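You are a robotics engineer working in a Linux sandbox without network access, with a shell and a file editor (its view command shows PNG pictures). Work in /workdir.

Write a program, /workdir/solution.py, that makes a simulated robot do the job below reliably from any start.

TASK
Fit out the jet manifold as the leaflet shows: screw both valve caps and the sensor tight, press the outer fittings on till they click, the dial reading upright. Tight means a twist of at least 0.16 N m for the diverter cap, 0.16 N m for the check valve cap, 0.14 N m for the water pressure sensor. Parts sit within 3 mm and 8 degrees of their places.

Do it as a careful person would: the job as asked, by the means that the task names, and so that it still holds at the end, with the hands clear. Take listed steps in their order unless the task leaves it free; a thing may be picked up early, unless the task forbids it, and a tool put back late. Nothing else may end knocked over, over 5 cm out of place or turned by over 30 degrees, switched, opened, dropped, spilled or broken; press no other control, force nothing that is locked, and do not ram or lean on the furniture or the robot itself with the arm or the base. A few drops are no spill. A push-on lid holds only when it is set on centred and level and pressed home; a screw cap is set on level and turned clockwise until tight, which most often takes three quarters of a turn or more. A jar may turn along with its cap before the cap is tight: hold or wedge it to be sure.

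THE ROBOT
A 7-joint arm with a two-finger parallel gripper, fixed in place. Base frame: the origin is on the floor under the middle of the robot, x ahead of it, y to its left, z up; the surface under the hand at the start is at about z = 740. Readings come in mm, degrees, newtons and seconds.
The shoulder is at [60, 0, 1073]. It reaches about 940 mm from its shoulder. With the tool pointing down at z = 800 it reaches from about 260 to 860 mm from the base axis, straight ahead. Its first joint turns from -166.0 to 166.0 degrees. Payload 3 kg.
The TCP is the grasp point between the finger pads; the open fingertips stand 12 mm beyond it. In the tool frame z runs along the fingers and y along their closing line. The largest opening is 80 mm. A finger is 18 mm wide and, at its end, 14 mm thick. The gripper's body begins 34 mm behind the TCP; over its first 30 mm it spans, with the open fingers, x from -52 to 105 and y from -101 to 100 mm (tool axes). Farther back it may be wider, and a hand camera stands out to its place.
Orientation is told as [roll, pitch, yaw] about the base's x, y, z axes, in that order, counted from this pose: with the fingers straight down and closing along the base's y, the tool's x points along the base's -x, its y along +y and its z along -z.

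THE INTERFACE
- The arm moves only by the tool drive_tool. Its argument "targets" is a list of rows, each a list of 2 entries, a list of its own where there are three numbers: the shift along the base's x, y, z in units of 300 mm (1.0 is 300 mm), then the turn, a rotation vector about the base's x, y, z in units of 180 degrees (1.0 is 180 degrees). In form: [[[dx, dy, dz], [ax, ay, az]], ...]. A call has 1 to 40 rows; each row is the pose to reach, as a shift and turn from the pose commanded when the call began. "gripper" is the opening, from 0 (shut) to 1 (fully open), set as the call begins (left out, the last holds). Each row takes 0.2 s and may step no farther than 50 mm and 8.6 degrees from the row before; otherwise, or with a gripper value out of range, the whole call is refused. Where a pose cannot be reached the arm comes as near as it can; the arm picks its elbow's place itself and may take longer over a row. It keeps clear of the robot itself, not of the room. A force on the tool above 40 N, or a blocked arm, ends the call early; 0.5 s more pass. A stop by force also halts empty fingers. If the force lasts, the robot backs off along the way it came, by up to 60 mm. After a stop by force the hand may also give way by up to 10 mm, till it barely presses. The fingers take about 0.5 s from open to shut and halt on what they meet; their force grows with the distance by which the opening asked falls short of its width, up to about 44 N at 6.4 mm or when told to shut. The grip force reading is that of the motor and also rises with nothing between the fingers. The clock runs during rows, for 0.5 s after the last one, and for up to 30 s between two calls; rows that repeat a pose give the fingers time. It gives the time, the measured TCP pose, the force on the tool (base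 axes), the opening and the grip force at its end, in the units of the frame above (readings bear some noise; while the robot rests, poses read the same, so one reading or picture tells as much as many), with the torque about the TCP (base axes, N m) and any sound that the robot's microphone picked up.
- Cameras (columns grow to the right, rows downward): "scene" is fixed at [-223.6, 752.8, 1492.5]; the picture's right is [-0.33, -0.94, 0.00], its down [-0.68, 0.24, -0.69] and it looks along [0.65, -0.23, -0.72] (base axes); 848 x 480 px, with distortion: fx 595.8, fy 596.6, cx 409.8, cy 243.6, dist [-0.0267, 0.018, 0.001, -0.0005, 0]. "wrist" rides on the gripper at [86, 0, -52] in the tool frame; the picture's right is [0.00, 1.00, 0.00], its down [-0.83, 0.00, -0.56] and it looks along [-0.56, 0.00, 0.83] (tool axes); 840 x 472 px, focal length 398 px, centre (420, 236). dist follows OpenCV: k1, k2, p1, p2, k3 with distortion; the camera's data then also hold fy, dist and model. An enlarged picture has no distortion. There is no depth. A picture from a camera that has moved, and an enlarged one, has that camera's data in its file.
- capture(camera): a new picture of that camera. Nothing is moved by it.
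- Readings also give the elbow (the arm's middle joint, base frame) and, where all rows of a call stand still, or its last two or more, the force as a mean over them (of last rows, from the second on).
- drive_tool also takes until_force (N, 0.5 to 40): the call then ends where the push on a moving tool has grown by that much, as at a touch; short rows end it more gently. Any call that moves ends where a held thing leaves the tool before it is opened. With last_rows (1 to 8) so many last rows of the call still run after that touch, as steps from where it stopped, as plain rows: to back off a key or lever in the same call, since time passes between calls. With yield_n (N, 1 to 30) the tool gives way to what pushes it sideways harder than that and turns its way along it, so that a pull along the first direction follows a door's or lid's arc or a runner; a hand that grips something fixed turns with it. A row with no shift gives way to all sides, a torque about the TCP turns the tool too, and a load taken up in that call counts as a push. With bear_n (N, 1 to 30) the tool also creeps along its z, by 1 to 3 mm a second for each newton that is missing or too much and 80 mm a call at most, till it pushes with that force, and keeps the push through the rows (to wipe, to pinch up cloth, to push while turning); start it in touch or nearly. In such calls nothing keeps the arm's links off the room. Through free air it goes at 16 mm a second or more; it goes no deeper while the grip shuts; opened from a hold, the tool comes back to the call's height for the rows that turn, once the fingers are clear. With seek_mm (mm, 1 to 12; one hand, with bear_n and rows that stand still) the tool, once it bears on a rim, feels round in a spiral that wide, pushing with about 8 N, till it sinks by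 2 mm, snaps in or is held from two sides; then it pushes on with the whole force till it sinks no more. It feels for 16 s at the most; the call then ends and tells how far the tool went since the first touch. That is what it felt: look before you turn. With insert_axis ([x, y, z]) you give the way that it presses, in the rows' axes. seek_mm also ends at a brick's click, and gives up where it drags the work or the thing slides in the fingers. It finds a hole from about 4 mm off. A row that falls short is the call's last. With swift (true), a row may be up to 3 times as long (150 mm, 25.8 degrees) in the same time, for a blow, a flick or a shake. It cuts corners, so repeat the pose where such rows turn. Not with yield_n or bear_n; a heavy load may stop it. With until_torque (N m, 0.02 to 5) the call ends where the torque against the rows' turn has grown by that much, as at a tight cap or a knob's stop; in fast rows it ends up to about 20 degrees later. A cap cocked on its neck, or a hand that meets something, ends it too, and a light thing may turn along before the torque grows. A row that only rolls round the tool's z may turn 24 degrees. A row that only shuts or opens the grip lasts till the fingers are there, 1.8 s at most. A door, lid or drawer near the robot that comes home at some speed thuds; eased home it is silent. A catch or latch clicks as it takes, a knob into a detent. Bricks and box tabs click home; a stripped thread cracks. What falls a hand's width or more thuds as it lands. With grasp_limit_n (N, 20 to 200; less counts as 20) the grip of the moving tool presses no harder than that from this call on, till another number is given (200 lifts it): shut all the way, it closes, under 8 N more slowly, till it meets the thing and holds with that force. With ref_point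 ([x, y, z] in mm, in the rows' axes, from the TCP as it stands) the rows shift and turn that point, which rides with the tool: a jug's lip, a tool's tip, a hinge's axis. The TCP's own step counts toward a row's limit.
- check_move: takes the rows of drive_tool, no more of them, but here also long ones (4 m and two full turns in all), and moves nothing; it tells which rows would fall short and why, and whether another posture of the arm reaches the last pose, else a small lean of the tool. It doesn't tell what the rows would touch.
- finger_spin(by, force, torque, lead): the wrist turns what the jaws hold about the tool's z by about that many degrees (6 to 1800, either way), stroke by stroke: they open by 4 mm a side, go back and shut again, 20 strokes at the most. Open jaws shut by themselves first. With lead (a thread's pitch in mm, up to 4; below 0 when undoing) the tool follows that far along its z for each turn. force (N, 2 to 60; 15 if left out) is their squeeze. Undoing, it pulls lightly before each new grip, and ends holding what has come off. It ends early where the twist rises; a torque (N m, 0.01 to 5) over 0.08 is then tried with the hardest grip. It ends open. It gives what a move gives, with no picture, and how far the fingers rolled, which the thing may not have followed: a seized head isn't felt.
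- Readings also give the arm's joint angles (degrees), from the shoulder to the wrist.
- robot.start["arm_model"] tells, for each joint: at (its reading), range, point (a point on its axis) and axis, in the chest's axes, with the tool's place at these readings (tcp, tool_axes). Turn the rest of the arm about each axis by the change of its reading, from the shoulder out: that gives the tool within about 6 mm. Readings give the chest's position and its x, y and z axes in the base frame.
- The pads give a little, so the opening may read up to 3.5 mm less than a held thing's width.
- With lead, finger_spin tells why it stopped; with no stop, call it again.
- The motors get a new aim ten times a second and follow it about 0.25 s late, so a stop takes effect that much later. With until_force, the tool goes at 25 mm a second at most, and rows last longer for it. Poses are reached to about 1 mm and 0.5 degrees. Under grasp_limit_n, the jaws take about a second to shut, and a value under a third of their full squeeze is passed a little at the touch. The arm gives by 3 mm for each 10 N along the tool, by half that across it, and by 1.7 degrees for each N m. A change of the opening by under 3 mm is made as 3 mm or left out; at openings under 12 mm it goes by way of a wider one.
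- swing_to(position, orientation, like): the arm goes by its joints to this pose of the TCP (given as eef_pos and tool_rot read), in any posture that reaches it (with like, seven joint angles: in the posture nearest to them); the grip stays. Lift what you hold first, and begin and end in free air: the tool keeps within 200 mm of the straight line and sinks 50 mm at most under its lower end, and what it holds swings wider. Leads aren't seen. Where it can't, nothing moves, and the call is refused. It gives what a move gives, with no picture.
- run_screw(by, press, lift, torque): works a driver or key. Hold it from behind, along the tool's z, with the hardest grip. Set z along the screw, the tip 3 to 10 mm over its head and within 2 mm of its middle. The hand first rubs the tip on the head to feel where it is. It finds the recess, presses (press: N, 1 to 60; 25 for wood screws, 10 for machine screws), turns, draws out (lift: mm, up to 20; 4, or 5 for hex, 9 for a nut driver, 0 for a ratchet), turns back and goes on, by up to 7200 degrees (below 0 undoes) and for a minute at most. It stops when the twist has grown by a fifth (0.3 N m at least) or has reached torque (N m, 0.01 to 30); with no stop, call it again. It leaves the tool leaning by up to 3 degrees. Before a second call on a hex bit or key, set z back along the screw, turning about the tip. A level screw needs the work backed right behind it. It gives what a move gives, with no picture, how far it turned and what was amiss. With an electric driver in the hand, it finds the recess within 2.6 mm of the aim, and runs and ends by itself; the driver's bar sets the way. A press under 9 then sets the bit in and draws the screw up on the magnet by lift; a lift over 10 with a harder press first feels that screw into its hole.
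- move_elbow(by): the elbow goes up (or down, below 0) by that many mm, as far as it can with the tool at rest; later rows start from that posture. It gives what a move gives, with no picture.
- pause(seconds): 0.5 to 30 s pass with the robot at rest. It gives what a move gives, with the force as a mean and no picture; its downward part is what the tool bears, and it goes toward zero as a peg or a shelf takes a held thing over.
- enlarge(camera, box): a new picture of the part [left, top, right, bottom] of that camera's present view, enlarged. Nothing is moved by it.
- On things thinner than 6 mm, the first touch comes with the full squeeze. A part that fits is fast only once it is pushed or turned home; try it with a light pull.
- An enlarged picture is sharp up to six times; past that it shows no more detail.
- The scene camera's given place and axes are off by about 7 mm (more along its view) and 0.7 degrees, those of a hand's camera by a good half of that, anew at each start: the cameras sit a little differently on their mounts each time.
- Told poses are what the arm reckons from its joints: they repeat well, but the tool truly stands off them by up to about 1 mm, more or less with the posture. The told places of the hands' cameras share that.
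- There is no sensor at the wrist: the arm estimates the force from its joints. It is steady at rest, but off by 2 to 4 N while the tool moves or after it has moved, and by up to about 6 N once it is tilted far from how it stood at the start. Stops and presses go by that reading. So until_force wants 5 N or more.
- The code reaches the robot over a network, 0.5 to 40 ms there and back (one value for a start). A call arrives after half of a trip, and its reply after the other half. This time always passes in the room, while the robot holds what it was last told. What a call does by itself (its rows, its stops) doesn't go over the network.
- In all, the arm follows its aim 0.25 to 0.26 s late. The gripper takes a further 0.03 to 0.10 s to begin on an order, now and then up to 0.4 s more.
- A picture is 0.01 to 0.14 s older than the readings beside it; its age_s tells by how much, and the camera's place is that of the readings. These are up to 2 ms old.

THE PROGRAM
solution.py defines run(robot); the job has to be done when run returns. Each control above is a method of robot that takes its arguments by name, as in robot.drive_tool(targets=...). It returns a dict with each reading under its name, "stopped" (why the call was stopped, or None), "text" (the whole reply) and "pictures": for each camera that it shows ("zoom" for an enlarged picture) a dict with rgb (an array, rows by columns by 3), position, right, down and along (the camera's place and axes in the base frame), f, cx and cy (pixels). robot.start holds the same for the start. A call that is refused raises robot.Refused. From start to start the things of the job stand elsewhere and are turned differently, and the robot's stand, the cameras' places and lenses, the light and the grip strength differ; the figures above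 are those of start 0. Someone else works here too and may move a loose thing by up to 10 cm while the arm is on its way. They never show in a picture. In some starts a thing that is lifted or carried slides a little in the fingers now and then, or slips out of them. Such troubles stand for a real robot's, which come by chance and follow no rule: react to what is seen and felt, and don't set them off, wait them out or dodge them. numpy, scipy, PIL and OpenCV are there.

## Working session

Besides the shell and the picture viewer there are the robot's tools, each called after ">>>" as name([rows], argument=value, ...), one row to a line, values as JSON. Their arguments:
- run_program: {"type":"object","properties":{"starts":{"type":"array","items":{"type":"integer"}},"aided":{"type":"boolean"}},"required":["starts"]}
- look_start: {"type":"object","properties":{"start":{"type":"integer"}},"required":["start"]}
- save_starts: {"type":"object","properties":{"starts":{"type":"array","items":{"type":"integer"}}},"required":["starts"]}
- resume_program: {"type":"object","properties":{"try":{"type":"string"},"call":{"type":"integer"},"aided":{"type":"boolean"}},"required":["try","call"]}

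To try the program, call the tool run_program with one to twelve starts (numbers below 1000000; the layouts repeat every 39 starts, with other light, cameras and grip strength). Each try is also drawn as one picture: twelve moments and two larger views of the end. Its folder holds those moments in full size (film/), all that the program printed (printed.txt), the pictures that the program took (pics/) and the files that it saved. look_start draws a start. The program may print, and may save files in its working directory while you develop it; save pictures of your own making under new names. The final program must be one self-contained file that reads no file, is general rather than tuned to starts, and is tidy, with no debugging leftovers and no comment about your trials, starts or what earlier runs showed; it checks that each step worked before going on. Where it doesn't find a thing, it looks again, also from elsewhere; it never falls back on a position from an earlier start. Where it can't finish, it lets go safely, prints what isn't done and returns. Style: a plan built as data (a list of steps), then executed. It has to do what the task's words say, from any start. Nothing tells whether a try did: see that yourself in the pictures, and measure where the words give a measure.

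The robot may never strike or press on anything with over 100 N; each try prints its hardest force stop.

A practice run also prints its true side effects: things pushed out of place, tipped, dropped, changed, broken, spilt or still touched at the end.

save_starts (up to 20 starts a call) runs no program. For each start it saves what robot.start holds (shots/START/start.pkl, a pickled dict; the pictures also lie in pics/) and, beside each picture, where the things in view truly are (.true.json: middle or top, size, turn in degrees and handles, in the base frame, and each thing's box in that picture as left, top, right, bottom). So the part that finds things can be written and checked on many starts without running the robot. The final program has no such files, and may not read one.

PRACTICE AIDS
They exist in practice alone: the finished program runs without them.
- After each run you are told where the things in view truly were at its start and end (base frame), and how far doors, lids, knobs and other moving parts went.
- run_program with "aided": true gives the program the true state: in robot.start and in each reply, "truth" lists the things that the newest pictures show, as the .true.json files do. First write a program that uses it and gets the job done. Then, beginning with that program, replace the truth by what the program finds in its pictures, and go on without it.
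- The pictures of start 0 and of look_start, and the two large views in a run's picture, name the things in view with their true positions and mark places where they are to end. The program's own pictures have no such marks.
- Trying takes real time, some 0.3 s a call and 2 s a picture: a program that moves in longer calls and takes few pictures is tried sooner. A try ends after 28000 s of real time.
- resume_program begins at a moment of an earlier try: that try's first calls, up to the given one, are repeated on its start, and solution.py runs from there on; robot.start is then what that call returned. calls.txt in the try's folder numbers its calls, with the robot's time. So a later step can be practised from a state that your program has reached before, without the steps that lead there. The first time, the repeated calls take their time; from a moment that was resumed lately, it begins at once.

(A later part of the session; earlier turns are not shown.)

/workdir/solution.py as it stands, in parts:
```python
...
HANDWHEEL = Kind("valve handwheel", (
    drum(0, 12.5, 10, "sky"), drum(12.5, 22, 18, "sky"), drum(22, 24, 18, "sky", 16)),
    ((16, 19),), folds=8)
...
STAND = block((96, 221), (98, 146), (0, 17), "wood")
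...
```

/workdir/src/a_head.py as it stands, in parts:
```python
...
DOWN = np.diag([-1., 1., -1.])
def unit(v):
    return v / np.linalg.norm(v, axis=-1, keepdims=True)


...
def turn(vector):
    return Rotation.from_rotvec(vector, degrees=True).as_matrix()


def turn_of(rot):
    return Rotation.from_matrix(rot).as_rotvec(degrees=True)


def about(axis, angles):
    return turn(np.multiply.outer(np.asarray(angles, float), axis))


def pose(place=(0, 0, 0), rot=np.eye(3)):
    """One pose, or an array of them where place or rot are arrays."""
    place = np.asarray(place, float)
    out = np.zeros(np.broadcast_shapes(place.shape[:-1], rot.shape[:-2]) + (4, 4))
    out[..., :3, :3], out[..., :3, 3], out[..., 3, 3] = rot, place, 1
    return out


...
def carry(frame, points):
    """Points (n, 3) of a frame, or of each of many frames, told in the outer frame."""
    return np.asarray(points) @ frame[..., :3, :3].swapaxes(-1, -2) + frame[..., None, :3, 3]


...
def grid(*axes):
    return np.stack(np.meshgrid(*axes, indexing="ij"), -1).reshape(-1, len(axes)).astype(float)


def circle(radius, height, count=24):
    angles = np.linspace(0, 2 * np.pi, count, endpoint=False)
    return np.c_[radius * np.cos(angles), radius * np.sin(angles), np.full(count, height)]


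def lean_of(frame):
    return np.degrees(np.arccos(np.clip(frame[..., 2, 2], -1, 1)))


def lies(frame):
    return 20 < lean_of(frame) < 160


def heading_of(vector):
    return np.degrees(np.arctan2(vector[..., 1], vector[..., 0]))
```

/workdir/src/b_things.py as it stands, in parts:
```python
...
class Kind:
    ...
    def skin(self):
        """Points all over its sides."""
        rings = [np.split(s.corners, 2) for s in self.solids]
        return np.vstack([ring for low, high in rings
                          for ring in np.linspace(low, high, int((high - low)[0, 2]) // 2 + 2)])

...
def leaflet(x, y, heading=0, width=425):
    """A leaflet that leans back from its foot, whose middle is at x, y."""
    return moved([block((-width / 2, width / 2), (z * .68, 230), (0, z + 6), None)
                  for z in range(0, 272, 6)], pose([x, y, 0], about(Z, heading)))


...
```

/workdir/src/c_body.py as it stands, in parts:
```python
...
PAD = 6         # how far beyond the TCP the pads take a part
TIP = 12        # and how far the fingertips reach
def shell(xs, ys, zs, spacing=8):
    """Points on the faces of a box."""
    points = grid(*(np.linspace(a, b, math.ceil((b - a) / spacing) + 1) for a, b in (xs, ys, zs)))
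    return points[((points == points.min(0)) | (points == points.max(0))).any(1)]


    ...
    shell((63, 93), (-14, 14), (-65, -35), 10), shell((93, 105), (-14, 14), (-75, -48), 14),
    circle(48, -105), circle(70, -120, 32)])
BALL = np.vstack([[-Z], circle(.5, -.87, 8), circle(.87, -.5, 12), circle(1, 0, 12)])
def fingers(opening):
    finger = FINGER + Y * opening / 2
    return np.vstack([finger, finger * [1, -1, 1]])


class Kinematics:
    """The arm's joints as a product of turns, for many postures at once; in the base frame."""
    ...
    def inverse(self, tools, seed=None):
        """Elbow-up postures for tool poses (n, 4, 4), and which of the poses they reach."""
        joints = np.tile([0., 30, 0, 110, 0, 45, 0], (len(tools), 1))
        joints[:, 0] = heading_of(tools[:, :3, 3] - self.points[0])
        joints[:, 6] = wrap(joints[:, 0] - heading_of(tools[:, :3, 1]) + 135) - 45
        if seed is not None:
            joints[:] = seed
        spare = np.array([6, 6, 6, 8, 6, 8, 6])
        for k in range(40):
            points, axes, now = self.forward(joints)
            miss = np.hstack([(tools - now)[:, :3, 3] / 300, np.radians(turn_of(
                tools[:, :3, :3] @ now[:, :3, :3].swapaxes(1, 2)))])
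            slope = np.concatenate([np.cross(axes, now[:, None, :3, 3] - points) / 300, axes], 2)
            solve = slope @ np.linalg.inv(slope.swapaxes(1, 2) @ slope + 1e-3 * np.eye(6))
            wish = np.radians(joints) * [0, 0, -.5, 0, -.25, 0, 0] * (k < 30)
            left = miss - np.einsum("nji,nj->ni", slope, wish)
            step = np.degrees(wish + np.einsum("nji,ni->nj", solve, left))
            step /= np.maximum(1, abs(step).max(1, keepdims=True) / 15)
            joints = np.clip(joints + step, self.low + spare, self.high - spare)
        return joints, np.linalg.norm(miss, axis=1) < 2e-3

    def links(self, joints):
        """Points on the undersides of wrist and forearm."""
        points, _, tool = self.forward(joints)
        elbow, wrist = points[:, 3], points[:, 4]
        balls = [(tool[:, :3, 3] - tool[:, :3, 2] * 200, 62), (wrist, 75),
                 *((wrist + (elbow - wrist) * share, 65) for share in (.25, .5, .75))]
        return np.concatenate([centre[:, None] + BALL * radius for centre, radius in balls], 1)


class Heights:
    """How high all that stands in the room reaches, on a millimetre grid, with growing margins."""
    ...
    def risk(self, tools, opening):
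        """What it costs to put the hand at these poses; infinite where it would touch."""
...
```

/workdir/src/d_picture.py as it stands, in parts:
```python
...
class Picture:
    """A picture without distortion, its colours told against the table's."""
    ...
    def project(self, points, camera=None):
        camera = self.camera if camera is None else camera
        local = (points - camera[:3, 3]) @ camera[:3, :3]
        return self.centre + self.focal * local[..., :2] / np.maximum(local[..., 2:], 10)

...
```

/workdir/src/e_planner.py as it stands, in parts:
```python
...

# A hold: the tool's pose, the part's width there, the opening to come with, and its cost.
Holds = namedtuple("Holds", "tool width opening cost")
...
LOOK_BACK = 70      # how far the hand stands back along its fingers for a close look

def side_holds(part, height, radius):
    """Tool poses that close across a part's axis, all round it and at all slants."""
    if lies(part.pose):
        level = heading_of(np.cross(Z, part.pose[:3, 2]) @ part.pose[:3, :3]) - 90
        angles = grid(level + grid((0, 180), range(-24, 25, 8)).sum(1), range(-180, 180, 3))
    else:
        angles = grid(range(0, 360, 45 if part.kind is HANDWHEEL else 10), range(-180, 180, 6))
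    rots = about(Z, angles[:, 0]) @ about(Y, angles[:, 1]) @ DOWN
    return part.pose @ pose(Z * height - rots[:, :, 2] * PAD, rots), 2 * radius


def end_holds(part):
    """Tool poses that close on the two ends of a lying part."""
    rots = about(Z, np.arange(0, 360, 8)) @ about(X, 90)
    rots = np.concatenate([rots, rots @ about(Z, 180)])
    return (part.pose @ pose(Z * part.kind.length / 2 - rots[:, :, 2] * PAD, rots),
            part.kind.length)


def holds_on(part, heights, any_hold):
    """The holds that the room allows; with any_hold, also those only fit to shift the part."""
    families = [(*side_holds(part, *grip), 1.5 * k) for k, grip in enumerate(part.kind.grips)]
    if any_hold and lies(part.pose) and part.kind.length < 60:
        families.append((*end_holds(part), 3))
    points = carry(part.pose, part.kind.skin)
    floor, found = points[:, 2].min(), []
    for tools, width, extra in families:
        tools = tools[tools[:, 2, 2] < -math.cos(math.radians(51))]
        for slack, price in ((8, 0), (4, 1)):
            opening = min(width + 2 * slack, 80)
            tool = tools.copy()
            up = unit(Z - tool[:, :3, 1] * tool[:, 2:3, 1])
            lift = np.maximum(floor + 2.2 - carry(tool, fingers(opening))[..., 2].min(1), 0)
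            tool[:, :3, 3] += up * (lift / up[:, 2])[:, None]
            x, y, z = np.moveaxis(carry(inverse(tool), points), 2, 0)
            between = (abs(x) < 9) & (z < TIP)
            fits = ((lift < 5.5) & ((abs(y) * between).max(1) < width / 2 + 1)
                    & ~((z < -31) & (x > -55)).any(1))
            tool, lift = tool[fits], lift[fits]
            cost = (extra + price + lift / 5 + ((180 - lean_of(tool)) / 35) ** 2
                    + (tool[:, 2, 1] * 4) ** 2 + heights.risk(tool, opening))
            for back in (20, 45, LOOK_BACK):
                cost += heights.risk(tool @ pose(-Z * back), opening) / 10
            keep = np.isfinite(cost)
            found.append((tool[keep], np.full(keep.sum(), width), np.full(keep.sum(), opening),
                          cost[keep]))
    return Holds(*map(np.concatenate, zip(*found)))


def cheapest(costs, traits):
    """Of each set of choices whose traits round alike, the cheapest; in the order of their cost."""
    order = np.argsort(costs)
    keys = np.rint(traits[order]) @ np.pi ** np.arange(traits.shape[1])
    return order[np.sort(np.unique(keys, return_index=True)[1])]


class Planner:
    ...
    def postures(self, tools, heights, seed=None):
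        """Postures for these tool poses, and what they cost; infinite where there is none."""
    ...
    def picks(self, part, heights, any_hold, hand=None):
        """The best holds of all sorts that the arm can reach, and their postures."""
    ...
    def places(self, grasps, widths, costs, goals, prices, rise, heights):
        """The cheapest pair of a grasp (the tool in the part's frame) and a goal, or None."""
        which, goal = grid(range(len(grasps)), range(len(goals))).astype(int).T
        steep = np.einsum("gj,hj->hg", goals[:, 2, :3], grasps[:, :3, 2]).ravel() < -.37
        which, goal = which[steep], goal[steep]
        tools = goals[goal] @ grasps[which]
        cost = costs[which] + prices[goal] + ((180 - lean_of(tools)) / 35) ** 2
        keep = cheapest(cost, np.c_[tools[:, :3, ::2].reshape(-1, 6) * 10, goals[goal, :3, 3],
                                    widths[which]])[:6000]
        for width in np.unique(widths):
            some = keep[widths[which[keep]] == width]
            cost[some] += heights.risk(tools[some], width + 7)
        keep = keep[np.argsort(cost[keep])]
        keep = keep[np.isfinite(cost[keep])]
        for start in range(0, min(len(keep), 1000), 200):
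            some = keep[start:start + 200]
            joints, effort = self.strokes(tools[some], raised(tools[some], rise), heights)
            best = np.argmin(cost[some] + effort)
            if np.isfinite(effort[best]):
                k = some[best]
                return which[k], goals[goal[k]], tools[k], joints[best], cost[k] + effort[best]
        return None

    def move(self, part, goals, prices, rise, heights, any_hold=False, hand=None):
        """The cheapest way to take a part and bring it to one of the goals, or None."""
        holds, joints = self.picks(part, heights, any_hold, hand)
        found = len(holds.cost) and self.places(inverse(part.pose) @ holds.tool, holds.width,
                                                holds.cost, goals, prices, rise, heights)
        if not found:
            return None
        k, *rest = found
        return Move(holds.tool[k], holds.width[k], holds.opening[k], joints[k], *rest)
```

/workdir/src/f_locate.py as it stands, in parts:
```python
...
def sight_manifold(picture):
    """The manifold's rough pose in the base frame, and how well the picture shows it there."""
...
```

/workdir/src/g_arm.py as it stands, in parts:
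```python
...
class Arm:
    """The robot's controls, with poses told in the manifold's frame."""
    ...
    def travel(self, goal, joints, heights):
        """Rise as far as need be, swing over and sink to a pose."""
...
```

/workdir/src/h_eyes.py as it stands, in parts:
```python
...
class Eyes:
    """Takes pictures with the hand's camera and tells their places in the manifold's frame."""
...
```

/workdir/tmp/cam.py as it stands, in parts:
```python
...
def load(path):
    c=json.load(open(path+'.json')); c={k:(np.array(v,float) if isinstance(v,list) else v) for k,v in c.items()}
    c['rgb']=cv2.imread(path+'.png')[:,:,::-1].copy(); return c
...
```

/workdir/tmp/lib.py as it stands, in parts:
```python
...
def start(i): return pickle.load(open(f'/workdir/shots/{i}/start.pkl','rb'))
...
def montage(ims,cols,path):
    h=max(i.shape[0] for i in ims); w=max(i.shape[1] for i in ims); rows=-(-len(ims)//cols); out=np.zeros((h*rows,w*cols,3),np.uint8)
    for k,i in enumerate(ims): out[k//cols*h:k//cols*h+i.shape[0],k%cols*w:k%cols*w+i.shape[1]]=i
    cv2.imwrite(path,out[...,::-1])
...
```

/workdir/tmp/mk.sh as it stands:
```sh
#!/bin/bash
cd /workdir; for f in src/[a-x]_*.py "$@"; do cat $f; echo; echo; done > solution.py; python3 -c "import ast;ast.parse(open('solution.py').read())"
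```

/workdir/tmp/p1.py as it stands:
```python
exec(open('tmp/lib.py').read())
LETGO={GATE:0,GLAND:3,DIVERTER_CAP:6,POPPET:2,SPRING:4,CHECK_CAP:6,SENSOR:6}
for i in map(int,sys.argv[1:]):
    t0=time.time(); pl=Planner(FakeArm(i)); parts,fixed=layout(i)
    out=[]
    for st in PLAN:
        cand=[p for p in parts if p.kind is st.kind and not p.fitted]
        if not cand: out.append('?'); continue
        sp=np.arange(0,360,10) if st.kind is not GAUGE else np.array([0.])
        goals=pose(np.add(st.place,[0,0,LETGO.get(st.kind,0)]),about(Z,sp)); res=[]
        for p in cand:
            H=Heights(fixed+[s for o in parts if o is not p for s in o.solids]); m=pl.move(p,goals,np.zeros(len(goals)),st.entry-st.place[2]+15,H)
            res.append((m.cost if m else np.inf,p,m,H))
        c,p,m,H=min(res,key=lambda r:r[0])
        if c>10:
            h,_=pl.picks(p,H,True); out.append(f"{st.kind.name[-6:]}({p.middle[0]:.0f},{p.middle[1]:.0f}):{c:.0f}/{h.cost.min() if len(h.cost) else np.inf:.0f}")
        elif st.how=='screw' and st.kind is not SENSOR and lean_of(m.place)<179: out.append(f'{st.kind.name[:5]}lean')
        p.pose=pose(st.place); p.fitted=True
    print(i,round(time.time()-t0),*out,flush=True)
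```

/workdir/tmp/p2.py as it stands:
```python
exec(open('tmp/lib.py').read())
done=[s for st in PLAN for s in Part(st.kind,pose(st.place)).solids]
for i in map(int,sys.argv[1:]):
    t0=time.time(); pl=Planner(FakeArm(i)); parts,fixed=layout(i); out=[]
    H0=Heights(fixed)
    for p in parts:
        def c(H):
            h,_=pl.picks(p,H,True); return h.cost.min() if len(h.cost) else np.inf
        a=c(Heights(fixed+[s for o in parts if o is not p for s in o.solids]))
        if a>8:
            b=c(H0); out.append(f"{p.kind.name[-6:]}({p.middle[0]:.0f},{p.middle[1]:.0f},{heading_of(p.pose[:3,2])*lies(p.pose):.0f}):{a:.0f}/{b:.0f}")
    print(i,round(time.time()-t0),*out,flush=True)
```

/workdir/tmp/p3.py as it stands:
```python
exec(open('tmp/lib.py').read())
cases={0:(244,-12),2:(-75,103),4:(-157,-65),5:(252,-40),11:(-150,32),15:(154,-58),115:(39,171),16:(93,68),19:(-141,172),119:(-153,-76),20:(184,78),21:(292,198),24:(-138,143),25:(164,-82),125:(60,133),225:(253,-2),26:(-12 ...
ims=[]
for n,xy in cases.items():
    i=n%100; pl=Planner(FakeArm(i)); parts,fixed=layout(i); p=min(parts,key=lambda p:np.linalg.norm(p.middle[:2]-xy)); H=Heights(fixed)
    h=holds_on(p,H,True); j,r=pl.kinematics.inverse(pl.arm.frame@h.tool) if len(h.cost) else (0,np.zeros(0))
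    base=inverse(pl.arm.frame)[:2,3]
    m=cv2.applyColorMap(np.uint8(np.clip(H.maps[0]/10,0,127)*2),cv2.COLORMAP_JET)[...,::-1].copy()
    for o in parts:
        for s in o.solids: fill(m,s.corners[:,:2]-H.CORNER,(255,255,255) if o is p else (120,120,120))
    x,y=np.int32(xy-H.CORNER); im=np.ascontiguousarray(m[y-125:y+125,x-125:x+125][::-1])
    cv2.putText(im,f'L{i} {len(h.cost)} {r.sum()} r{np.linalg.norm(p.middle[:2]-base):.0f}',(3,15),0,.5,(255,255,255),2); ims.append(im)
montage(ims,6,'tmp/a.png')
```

View /workdir/tmp/a.png

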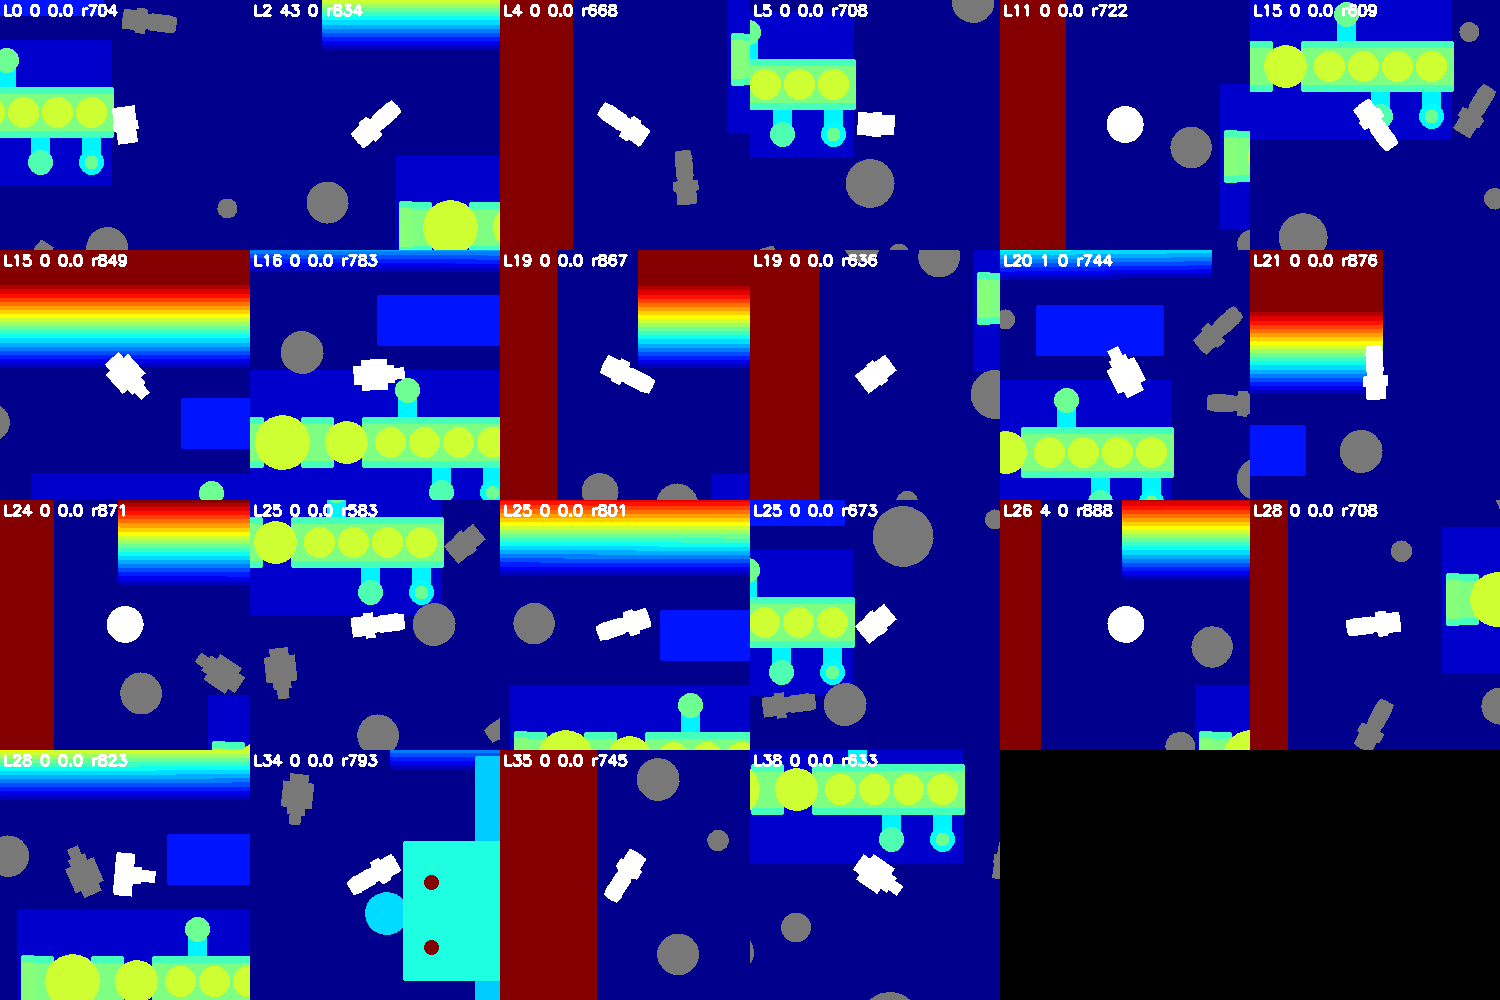

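```bash
cd /workdir && cat > tmp/v6.py <<'E'
exec(open('tmp/lib.py').read())
ims=[]
for i in map(int,sys.argv[1:]):
    s=start(i); d=s['pictures']['scene']; p=Picture(d,np.array([146.,178,164])); K=Kinematics(s)
    tool=pose(s['eef_pos'],Rotation.from_euler('xyz',s['tool_rot'],degrees=True).as_matrix()@DOWN)
    c=tool[:3,3]+[0,0,110]; q=p.project(c); r=190*p.focal/((c-p.camera[:3,3])@p.camera[:3,2]); k=260/r
    A=np.array([[k,0,260-k*q[0]],[0,k,260-k*q[1]]]); im=cv2.warpAffine(d['rgb'],A,(520,520),flags=cv2.INTER_CUBIC)
    for w in p.project(carry(tool,np.vstack([circle(48,-105,48),circle(70,-120,48),grid((-19,19),(-101,101),(-34,)),[[0,0,0]]]))): cv2.circle(im,tuple(np.int32((w-q)*k+260)),1,(255,0,0),-1)
    for w in p.project(K.links(np.array([s['joint angles']]))[0]): cv2.circle(im,tuple(np.int32((w-q)*k+260)),2,(0,0,255),-1)
    for a,col in ((X,(255,0,0)),(Y,(0,200,0))): cv2.line(im,*[tuple(np.int32((w-q)*k+260)) for w in p.project(carry(tool,[0*a,a*50]))],col,1)
    ims.append(im)
montage(ims,3,'tmp/a.png')
E
python3 - <<'E'
import pickle,numpy as np
for i in range(39):
    s=pickle.load(open(f'/workdir/shots/{i}/start.pkl','rb')); d=s['pictures']['scene']; c=np.array(s['eef_pos'])+[0,0,110]-d['position']; z=c@d['along']
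    print(i,np.round(d['position']).astype(int)[:2],round(d['cx']+d['f']*c@d['right']/z),round(d['cy']+d['f']*c@d['down']/z),end=' | ') if i<16 else 0
E
```

```text
0 [-224  753] 586 -18 | 1 [322 555] 640 9 | 2 [ 687 -123] 413 7 | 3 [427 -18] 135 67 | 4 [ 360 -591] 125 253 | 5 [ 180 -682] 235 18 | 6 [ 310 -378] 326 65 | 7 [ 107 -609] 274 130 | 8 [347 607] 527 10 | 9 [-218 -639] 373 -37 | 10 [192 794] 560 58 | 11 [ 201 -538] 241 -16 | 12 [-389  531] 555 36 | 13 [693 -72] 257 14 | 14 [ 167 -460] 244 77 | 15 [ 568 -443] 210 73 | 
```

```bash
cd /workdir && cat > dev/e4.py <<'E'
import pickle
def run(robot):
    arm=Arm(robot); planner=Planner(arm); eyes=Eyes(arm,planner)
    arm.frame,score=sight_manifold(eyes.scene); H=Heights([STAND,*leaflet(-200,150,560)]); out=[]
    for h in (0,60,120,180,-90):
        T=pose([100,-200,120],about(Z,h)@DOWN); j,c=planner.postures(T[None],H)
        if not np.isfinite(c[0]): print('no',h); continue
        arm.travel(T,j[0],H); q=eyes.scene.project(arm.measured[:3,3]+[0,0,120],eyes.scene.told)
        r=robot.enlarge(camera='scene',box=[int(q[0]-130),int(q[1]-120),int(q[0]+130),int(q[1]+120)])
        out.append((r['pictures']['zoom'],arm.measured,arm.joints))
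    pickle.dump((out,robot.start),open('hand.pkl','wb'))
    for y in (-300,-340,-370,-400):
        T=pose([150,y,20],about(Z,-90)@DOWN); j,ok=arm.kinematics.inverse((arm.frame@T)[None]); G=arm.frame@T
        d=(G-arm.aim)[:3,3]/300; w=turn_of(G[:3,:3]@arm.aim[:3,:3].T)/180
        print(G[:3,3].round(),j.round(),ok,robot.check_move(targets=[[d.tolist(),w.tolist()]])['text'][:200])
E
tmp/mk.sh dev/e4.py
```

```text
(no output)
```

>>> run_program(starts=[14], aided=true)

```text
start 14: the program ran to its end; ended at 13 s after 14 calls; force stops 0; side effects: none; picture: runs/019_start14/film.png
truly, at the start (base frame, mm): diverter gate middle [471.0, 168.0, 778.0], turned -117.0 degrees; stem gland middle [783.0, 220.0, 751.0], turned 114.0 degrees; check valve poppet middle [596.0, 163.0, 763.0], turned -31.0 degrees; coil spring middle [856.0, 240.0, 759.0], turned 119.0 degrees; diverter cap middle [644.0, -164.0, 748.0], turned -54.0 degrees; valve handwheel middle [618.0, 76.0, 752.0], turned -70.0 degrees; check valve cap middle [842.0, 84.0, 755.0], turned 14.0 degrees; hose barb middle [559.0, -124.0, 751.0], turned 12.0 degrees; hose barb middle [551.0, 275.0, 751.0], turned 166.0 degrees; hose barb middle [829.0, -139.0, 751.0], turned 157.0 degrees; blanking stopper middle [451.0, -86.0, 752.0], turned 171.0 degrees; pressure gauge middle [543.0, -39.0, 760.0], turned 136.0 degrees; water pressure sensor middle [748.0, -174.0, 755.0], turned 141.0 degrees; drain cap middle [462.0, -146.0, 750.0], turned 56.0 degrees
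truly, at the end (base frame, mm): diverter gate middle [471.0, 168.0, 778.0], turned -117.0 degrees; stem gland middle [783.0, 220.0, 751.0], turned 114.0 degrees; check valve poppet middle [596.0, 163.0, 763.0], turned -31.0 degrees; coil spring middle [856.0, 240.0, 759.0], turned 119.0 degrees; diverter cap middle [644.0, -164.0, 748.0], turned -54.0 degrees; valve handwheel middle [618.0, 76.0, 752.0], turned -70.0 degrees; check valve cap middle [842.0, 84.0, 755.0], turned 14.0 degrees; hose barb middle [559.0, -124.0, 751.0], turned 12.0 degrees; hose barb middle [551.0, 275.0, 751.0], turned 166.0 degrees; hose barb middle [829.0, -139.0, 751.0], turned 157.0 degrees; blanking stopper middle [451.0, -86.0, 752.0], turned 171.0 degrees; pressure gauge middle [543.0, -39.0, 760.0], turned 136.0 degrees; water pressure sensor middle [748.0, -174.0, 755.0], turned 141.0 degrees; drain cap middle [462.0, -146.0, 750.0], turned 56.0 degrees; gauge stand middle [837.0, -22.0, 748.0], turned -90.0 degrees; small capacitor middle [595.0, -297.0, 772.0], turned -90.0 degrees
[433.   1. 760.] [[   0.   19.   -0.  158.   -0.    3. -179.]] [ True] every row is in reach
[393.   2. 760.] [[   0.   17.   -0.  164.    0.   -1. -179.]] [ True] every row is in reach
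[363.   2. 760.] [[   0.   15.   -0.  166.    0.   -4. -179.]] [False] every row is in reach
[333.   3. 760.] [[   1.   12.   -0.  166.    0.   -7. -178.]] [False] every row is in reach
```

```bash
cd /workdir && cat > tmp/v6.py <<'E'
exec(open('tmp/lib.py').read())
out,s=pickle.load(open('runs/019_start14/hand.pkl','rb')); K=Kinematics(s); ims=[]
for d,tool,j in out:
    p=Picture(d,np.array([146.,178,164])); im=d['rgb'].copy(); k=560/im.shape[1]; im=cv2.resize(im,None,fx=k,fy=k,interpolation=cv2.INTER_AREA)
    for w in p.project(carry(tool,np.vstack([circle(48,-105,48),circle(70,-120,48),grid((-19,19),(-101,101),(-34,)),[[0,0,0]]]))): cv2.circle(im,tuple(np.int32(w*k)),1,(255,0,0),-1)
    for w in p.project(K.links(j[None])[0]): cv2.circle(im,tuple(np.int32(w*k)),2,(0,0,255),-1)
    for a,col in ((X,(255,0,0)),(Y,(0,200,0))): cv2.line(im,*[tuple(np.int32(w*k)) for w in p.project(carry(tool,[0*a,a*50]))],col,1)
    ims.append(im)
montage(ims,3,'tmp/a.png')
E
python3 tmp/v6.py
```

```text
(no output)
```

View /workdir/tmp/a.png

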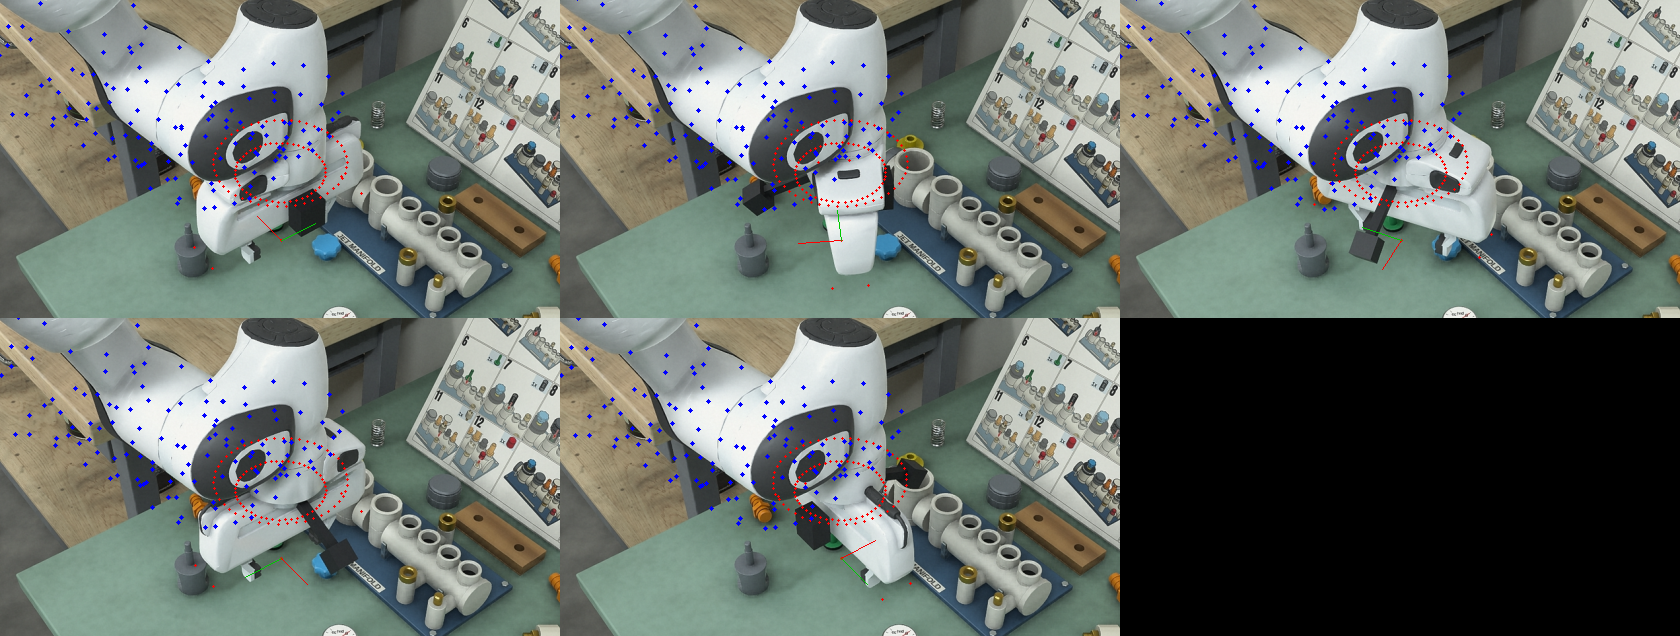

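```bash
cd /workdir && python3 - <<'E'
s=open('src/c_body.py').read()
s=s.replace('''    circle(48, -105), circle(70, -120, 32)])''','''    circle(46, -100), circle(48, -130), shell((-32, 32), (-90, -45), (-140, -110), 22)])''')
s=s.replace("* 200, 62), (wrist, 75)","* 200, 52), (wrist, 72)").replace("[6, 6, 6, 8, 6, 8, 6]","[6, 6, 6, 3, 6, 8, 6]")
open('src/c_body.py','w').write(s)
s=open('src/e_planner.py').read()
a=s.index('def holds_on'); b=s.index('def cheapest')
s=s[:a]+'''def skew_holds(part):
    """Tool poses that close aslant on a lying part, which turns it into line with the pads."""
    angles = grid(range(0, 360, 10), range(-48, 49, 8), (-15, 0, 15))
    rots = about(Z, angles[:, 0]) @ about(Y, angles[:, 1]) @ about(X, angles[:, 2]) @ DOWN
    skew = abs(rots[:, :, 1] @ part.pose[:3, 2])
    rots = rots[(skew < .7) | (skew > .95)]
    heights = np.linspace(10, part.kind.length - 10, 3)
    return pose(carry(part.pose, np.outer(heights, Z))[:, None] - rots[:, :, 2] * PAD,
                rots).reshape(-1, 4, 4)


def holds_on(part, heights, exact):
    """The holds that the room allows; unless exact, also those only fit to shift the part."""
    families = [(side_holds(part, height, radius), 2 * radius, 2 * (radius + slack), k + price)
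                for k, (height, radius) in enumerate(part.kind.grips)
                for slack, price in ((8, 0), (4, 1))]
    if not exact and lies(part.pose):
        families += [(skew_holds(part), None, opening, 4) for opening in (30, 38, 48, 62, 80)]
    points = carry(part.pose, part.kind.skin[::5])
    floor, found = points[:, 2].min(), []
    for tool, width, opening, price in families:
        tool = tool[lean_of(tool) > 129]
        up = unit(Z - tool[:, :3, 1] * tool[:, 2:3, 1])
        lift = np.maximum(floor + 2.2 - carry(tool, fingers(opening))[..., 2].min(1), 0)
        tool[:, :3, 3] += up * (lift / up[:, 2])[:, None]
        x, y, z = np.moveaxis(carry(inverse(tool), points), 2, 0)
        span = 2 * (abs(y) * (abs(x) < 9) * (z < TIP)).max(1)
        fits = ((lift < 5.5) & (span < (width + 2 if width else opening - 7))
                & ~((z < -31) & (x > -55)).any(1))
        tool, lift, span = tool[fits], lift[fits], span[fits]
        cost = (price + lift / 5 + ((180 - lean_of(tool)) / 35) ** 2 + (tool[:, 2, 1] * 4) ** 2
                + (0 if width else 3 * abs(np.sin(2 * np.arccos(tool[:, :3, 1] @ part.pose[:3, 2])))))
        for back, share in ((0, 1), (20, .1), (45, .1), (LOOK_BACK, .1)):
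            free = np.isfinite(cost)
            cost[free] += share * heights.risk(tool[free] @ pose(-Z * back), opening)
        free = np.isfinite(cost)
        found.append((tool[free], np.full(free.sum(), width or 0), np.full(free.sum(), opening),
                      cost[free]))
    return Holds(*map(np.concatenate, zip(*found)))


'''+s[b:]
a=s.index('def end_holds'); b=s.index('def skew_holds')
s=s[:a]+s[b:]
s=s.replace("rots), 2 * radius\n","rots)\n").replace("def side_holds(part, height, radius):","def side_holds(part, height):").replace("side_holds(part, height, radius), 2","side_holds(part, height), 2")
s=s.replace("any_hold=False","exact=True").replace("any_hold","exact")
open('src/e_planner.py','w').write(s)
E
sed -i 's/pl.picks(p,H,True)/pl.picks(p,H,False)/; s/holds_on(p,H,True)/holds_on(p,H,False)/' tmp/p1.py tmp/p2.py tmp/p3.py
(python3 tmp/p2.py $(seq 0 19) > tmp/o1.txt 2>&1 & python3 tmp/p2.py $(seq 20 38) > tmp/o2.txt 2>&1; wait); cat tmp/o1.txt tmp/o2.txt | awk 'NF>2'; head -3 tmp/o1.txt
```

```text
1 5 e barb(251,-21,-103):8/7
3 5 poppet(-140,90,0):inf/2
5 6 topper(252,-40,177):8/5
/workdir/src/e_planner.py:51: RuntimeWarning: invalid value encountered in arccos
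  + (0 if width else 3 * abs(np.sin(2 * np.arccos(tool[:, :3, 1] @ part.pose[:3, 2])))))
15 4 e barb(154,-58,-54):inf/inf sensor(39,171,132):8/8
16 4 sensor(93,68,-177):9/7
19 3 dwheel(-166,55,0):inf/1 e barb(-141,172,-26):13/11
21 5 e barb(292,198,93):11/8
24 5 dwheel(-138,143,0):inf/inf topper(68,85,-7):9/9
/workdir/src/e_planner.py:51: RuntimeWarning: invalid value encountered in arccos
  + (0 if width else 3 * abs(np.sin(2 * np.arccos(tool[:, :3, 1] @ part.pose[:3, 2])))))
25 6 e barb(164,-82,7):11/8 e barb(60,133,-162):12/12 topper(253,-2,-140):8/8
26 5 dwheel(-125,133,0):inf/inf
28 5  gauge(53,107,175):13/8
33 4 e barb(250,-29,-109):inf/7
34 4 e barb(424,53,-150):8/8
35 4 e barb(-181,30,-122):inf/inf topper(446,-55,133):9/9
38 4 e barb(-70,13,92):inf/10
0 6
1 5 e barb(251,-21,-103):8/7
2 5
```

```bash
cd /workdir && python3 - <<'E'
s=open('src/e_planner.py').read()
a=s.index('# A hold:'); b=s.index('def cheapest')
s=s[:a]+'''# A hold: the tool's pose, that pose in the part's frame once the pads have shut, the part's
# width there, the opening to come with, and the cost of it all.
Holds = namedtuple("Holds", "tool grasp width opening cost")
Move = namedtuple("Move", "pick grasp width opening pick_joints goal place_joints cost")
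LOOK_BACK = 70      # how far the hand stands back along its fingers for a close look


def square_holds(part, height):
    """Tool poses that close square across a part's axis, all round it and at all slants."""
    if lies(part.pose):
        level = heading_of(np.cross(Z, part.pose[:3, 2]) @ part.pose[:3, :3]) - 90
        angles = grid(level + grid((0, 180), range(-24, 25, 8)).sum(1), range(-180, 180, 3))
    else:
        angles = grid(range(0, 360, 45 if part.kind is HANDWHEEL else 10), range(-180, 180, 6))
    rots = about(Z, angles[:, 0]) @ about(Y, angles[:, 1]) @ DOWN
    return part.pose @ pose(Z * height - rots[:, :, 2] * PAD, rots)


def skew_holds(part, count=12000):
    """Tool poses that close on a part aslant, or on its ends; good enough to shift it."""
    length = part.kind.length
    low, high = (8, length - 8) if lies(part.pose) else part.kind.grips[0][0] + np.array([-1, 1])
    *angles, height, aside = np.random.uniform((0, -50, -24, low, -4), (360, 50, 24, high, 4),
                                               (count, 5)).T
    rots = about(Z, angles[0]) @ about(Y, angles[1]) @ about(X, angles[2]) @ DOWN
    tools = pose(carry(part.pose, np.outer(height, Z)), rots) @ pose(np.outer(aside, X) - Z * PAD)
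    skew = abs(rots[:, :, 1] @ part.pose[:3, 2])
    return tools[(skew < .72) | (skew > .95) & (abs(height - length / 2) < 4)]


def shut_on(part, tools):
    """The grasps that come of shutting the pads, which turn the part into line with them."""
    local = inverse(tools) @ part.pose
    axis, foot = local[:, :3, 2], local[:, :3, 3]
    endwise = abs(axis[:, 1:2]) > .8
    lined = unit(axis * np.where(endwise, Y, X + Z))
    height = np.where(endwise, part.kind.length / 2, ((Z * PAD - foot) * axis).sum(1, keepdims=True))
    swing = np.cross(axis, lined)
    rots = turn(np.degrees(swing / np.sinc(np.arcsin(np.linalg.norm(swing, axis=1)) / np.pi)[:, None]))
    return inverse(pose((foot + axis * height) * (X + Z) - lined * height, rots @ local[:, :3, :3]))


def holds_on(part, heights, skew):
    """The holds that the room allows."""
    families = [(square_holds(part, height), 2 * (radius + slack), k + price)
                for k, (height, radius) in enumerate(part.kind.grips)
                for slack, price in ((8, 0), (4, 1))]
    if skew:
        families += [(skew_holds(part), opening, 4) for opening in (28, 36, 46, 60, 80)]
    points = carry(part.pose, part.kind.skin[::5])
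    floor, found = points[:, 2].min(), []
    for tool, opening, price in families:
        tool = tool[lean_of(tool) > 129]
        up = unit(Z - tool[:, :3, 1] * tool[:, 2:3, 1])
        lift = np.maximum(floor + 2.2 - carry(tool, fingers(opening)[::4])[..., 2].min(1), 0)
        tool[:, :3, 3] += up * (lift / up[:, 2])[:, None]
        x, y, z = np.moveaxis(carry(inverse(tool), points), 2, 0)
        span = 2 * (abs(y) * (abs(x) < 9) * (z < TIP)).max(1)
        fits = (lift < 5.5) & (abs(opening - 15 - span) < 8.5) & ~((z < -31) & (x > -55)).any(1)
        tool, lift = tool[fits], lift[fits]
        askew = tool[:, :3, 1] @ part.pose[:3, 2]
        cost = (price + lift / 5 + ((180 - lean_of(tool)) / 35) ** 2 + (tool[:, 2, 1] * 4) ** 2
                + 12 * askew ** 2 * (1 - askew ** 2))
        for back, share in ((0, 1), (20, .1), (45, .1), (LOOK_BACK, .1)):
            free = np.isfinite(cost)
            cost[free] += share * heights.risk(tool[free] @ pose(-Z * back), opening)
        free = np.isfinite(cost)
        grasp = shut_on(part, tool[free])
        _, y, _ = local = np.moveaxis(carry(inverse(grasp), part.kind.skin[::5]), 2, 0)
        width = 2 * (abs(y) * (abs(local[0]) < 9) * (local[2] < TIP)).max(1)
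        found.append((tool[free], grasp, width.round(), np.full(free.sum(), opening), cost[free]))
    return Holds(*map(np.concatenate, zip(*found)))


'''+s[b:]
s=s.replace("def picks(self, part, heights, exact, hand=None)","def picks(self, part, heights, skew, hand=None)").replace("holds_on(part, heights, exact)","holds_on(part, heights, skew)")
a=s.index('    def move(')
s=s[:a]+'''    def move(self, part, goals, prices, rise, heights, skew=False, hand=None):
        """The cheapest way to take a part and bring it to one of the goals, or None."""
        holds, joints = self.picks(part, heights, skew, hand)
        found = len(holds.cost) and self.places(holds.grasp, holds.width, holds.cost, goals,
                                                prices, rise, heights)
        if not found:
            return None
        k, *rest = found
        return Move(*(column[k] for column in holds[:4]), joints[k], *rest)
'''
s=s.replace("return which[k], goals[goal[k]], tools[k], joints[best], cost[k] + effort[best]","return which[k], goals[goal[k]], joints[best], cost[k] + effort[best]")
s=s.replace("carry(tool, fingers(opening)[::4])","carry(tool, fingers(opening))")
open('src/e_planner.py','w').write(s)
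s=open('tmp/p2.py').read()
s=s.replace("h,_=pl.picks(p,H,False); return","h,_=pl.picks(p,H,False)\n            if not len(h.cost) or h.cost.min()>6: h,_=pl.picks(p,H,True)\n            return")
open('tmp/p2.py','w').write(s)
E
(python3 tmp/p2.py $(seq 0 19) > tmp/o1.txt 2>&1 & python3 tmp/p2.py $(seq 20 38) > tmp/o2.txt 2>&1; wait); cat tmp/o1.txt tmp/o2.txt | awk 'NF>2'
```

```text
12 4 e barb(39,116,-9):9/10
15 4 e barb(154,-58,-54):inf/inf
16 3 sensor(93,68,-177):8/9
17 4 e barb(37,85,175):8/7
19 4 e barb(-141,172,-26):14/10
21 6 e barb(292,198,93):11/10
24 5 dwheel(-138,143,0):11/7
25 6 e barb(164,-82,7):13/8 e barb(60,133,-162):10/10
28 5  gauge(53,107,175):9/7
33 4 e barb(250,-29,-109):10/7
34 3 e barb(424,53,-150):10/10
35 3 e barb(-181,30,-122):inf/9
38 4 e barb(-70,13,92):10/14
```

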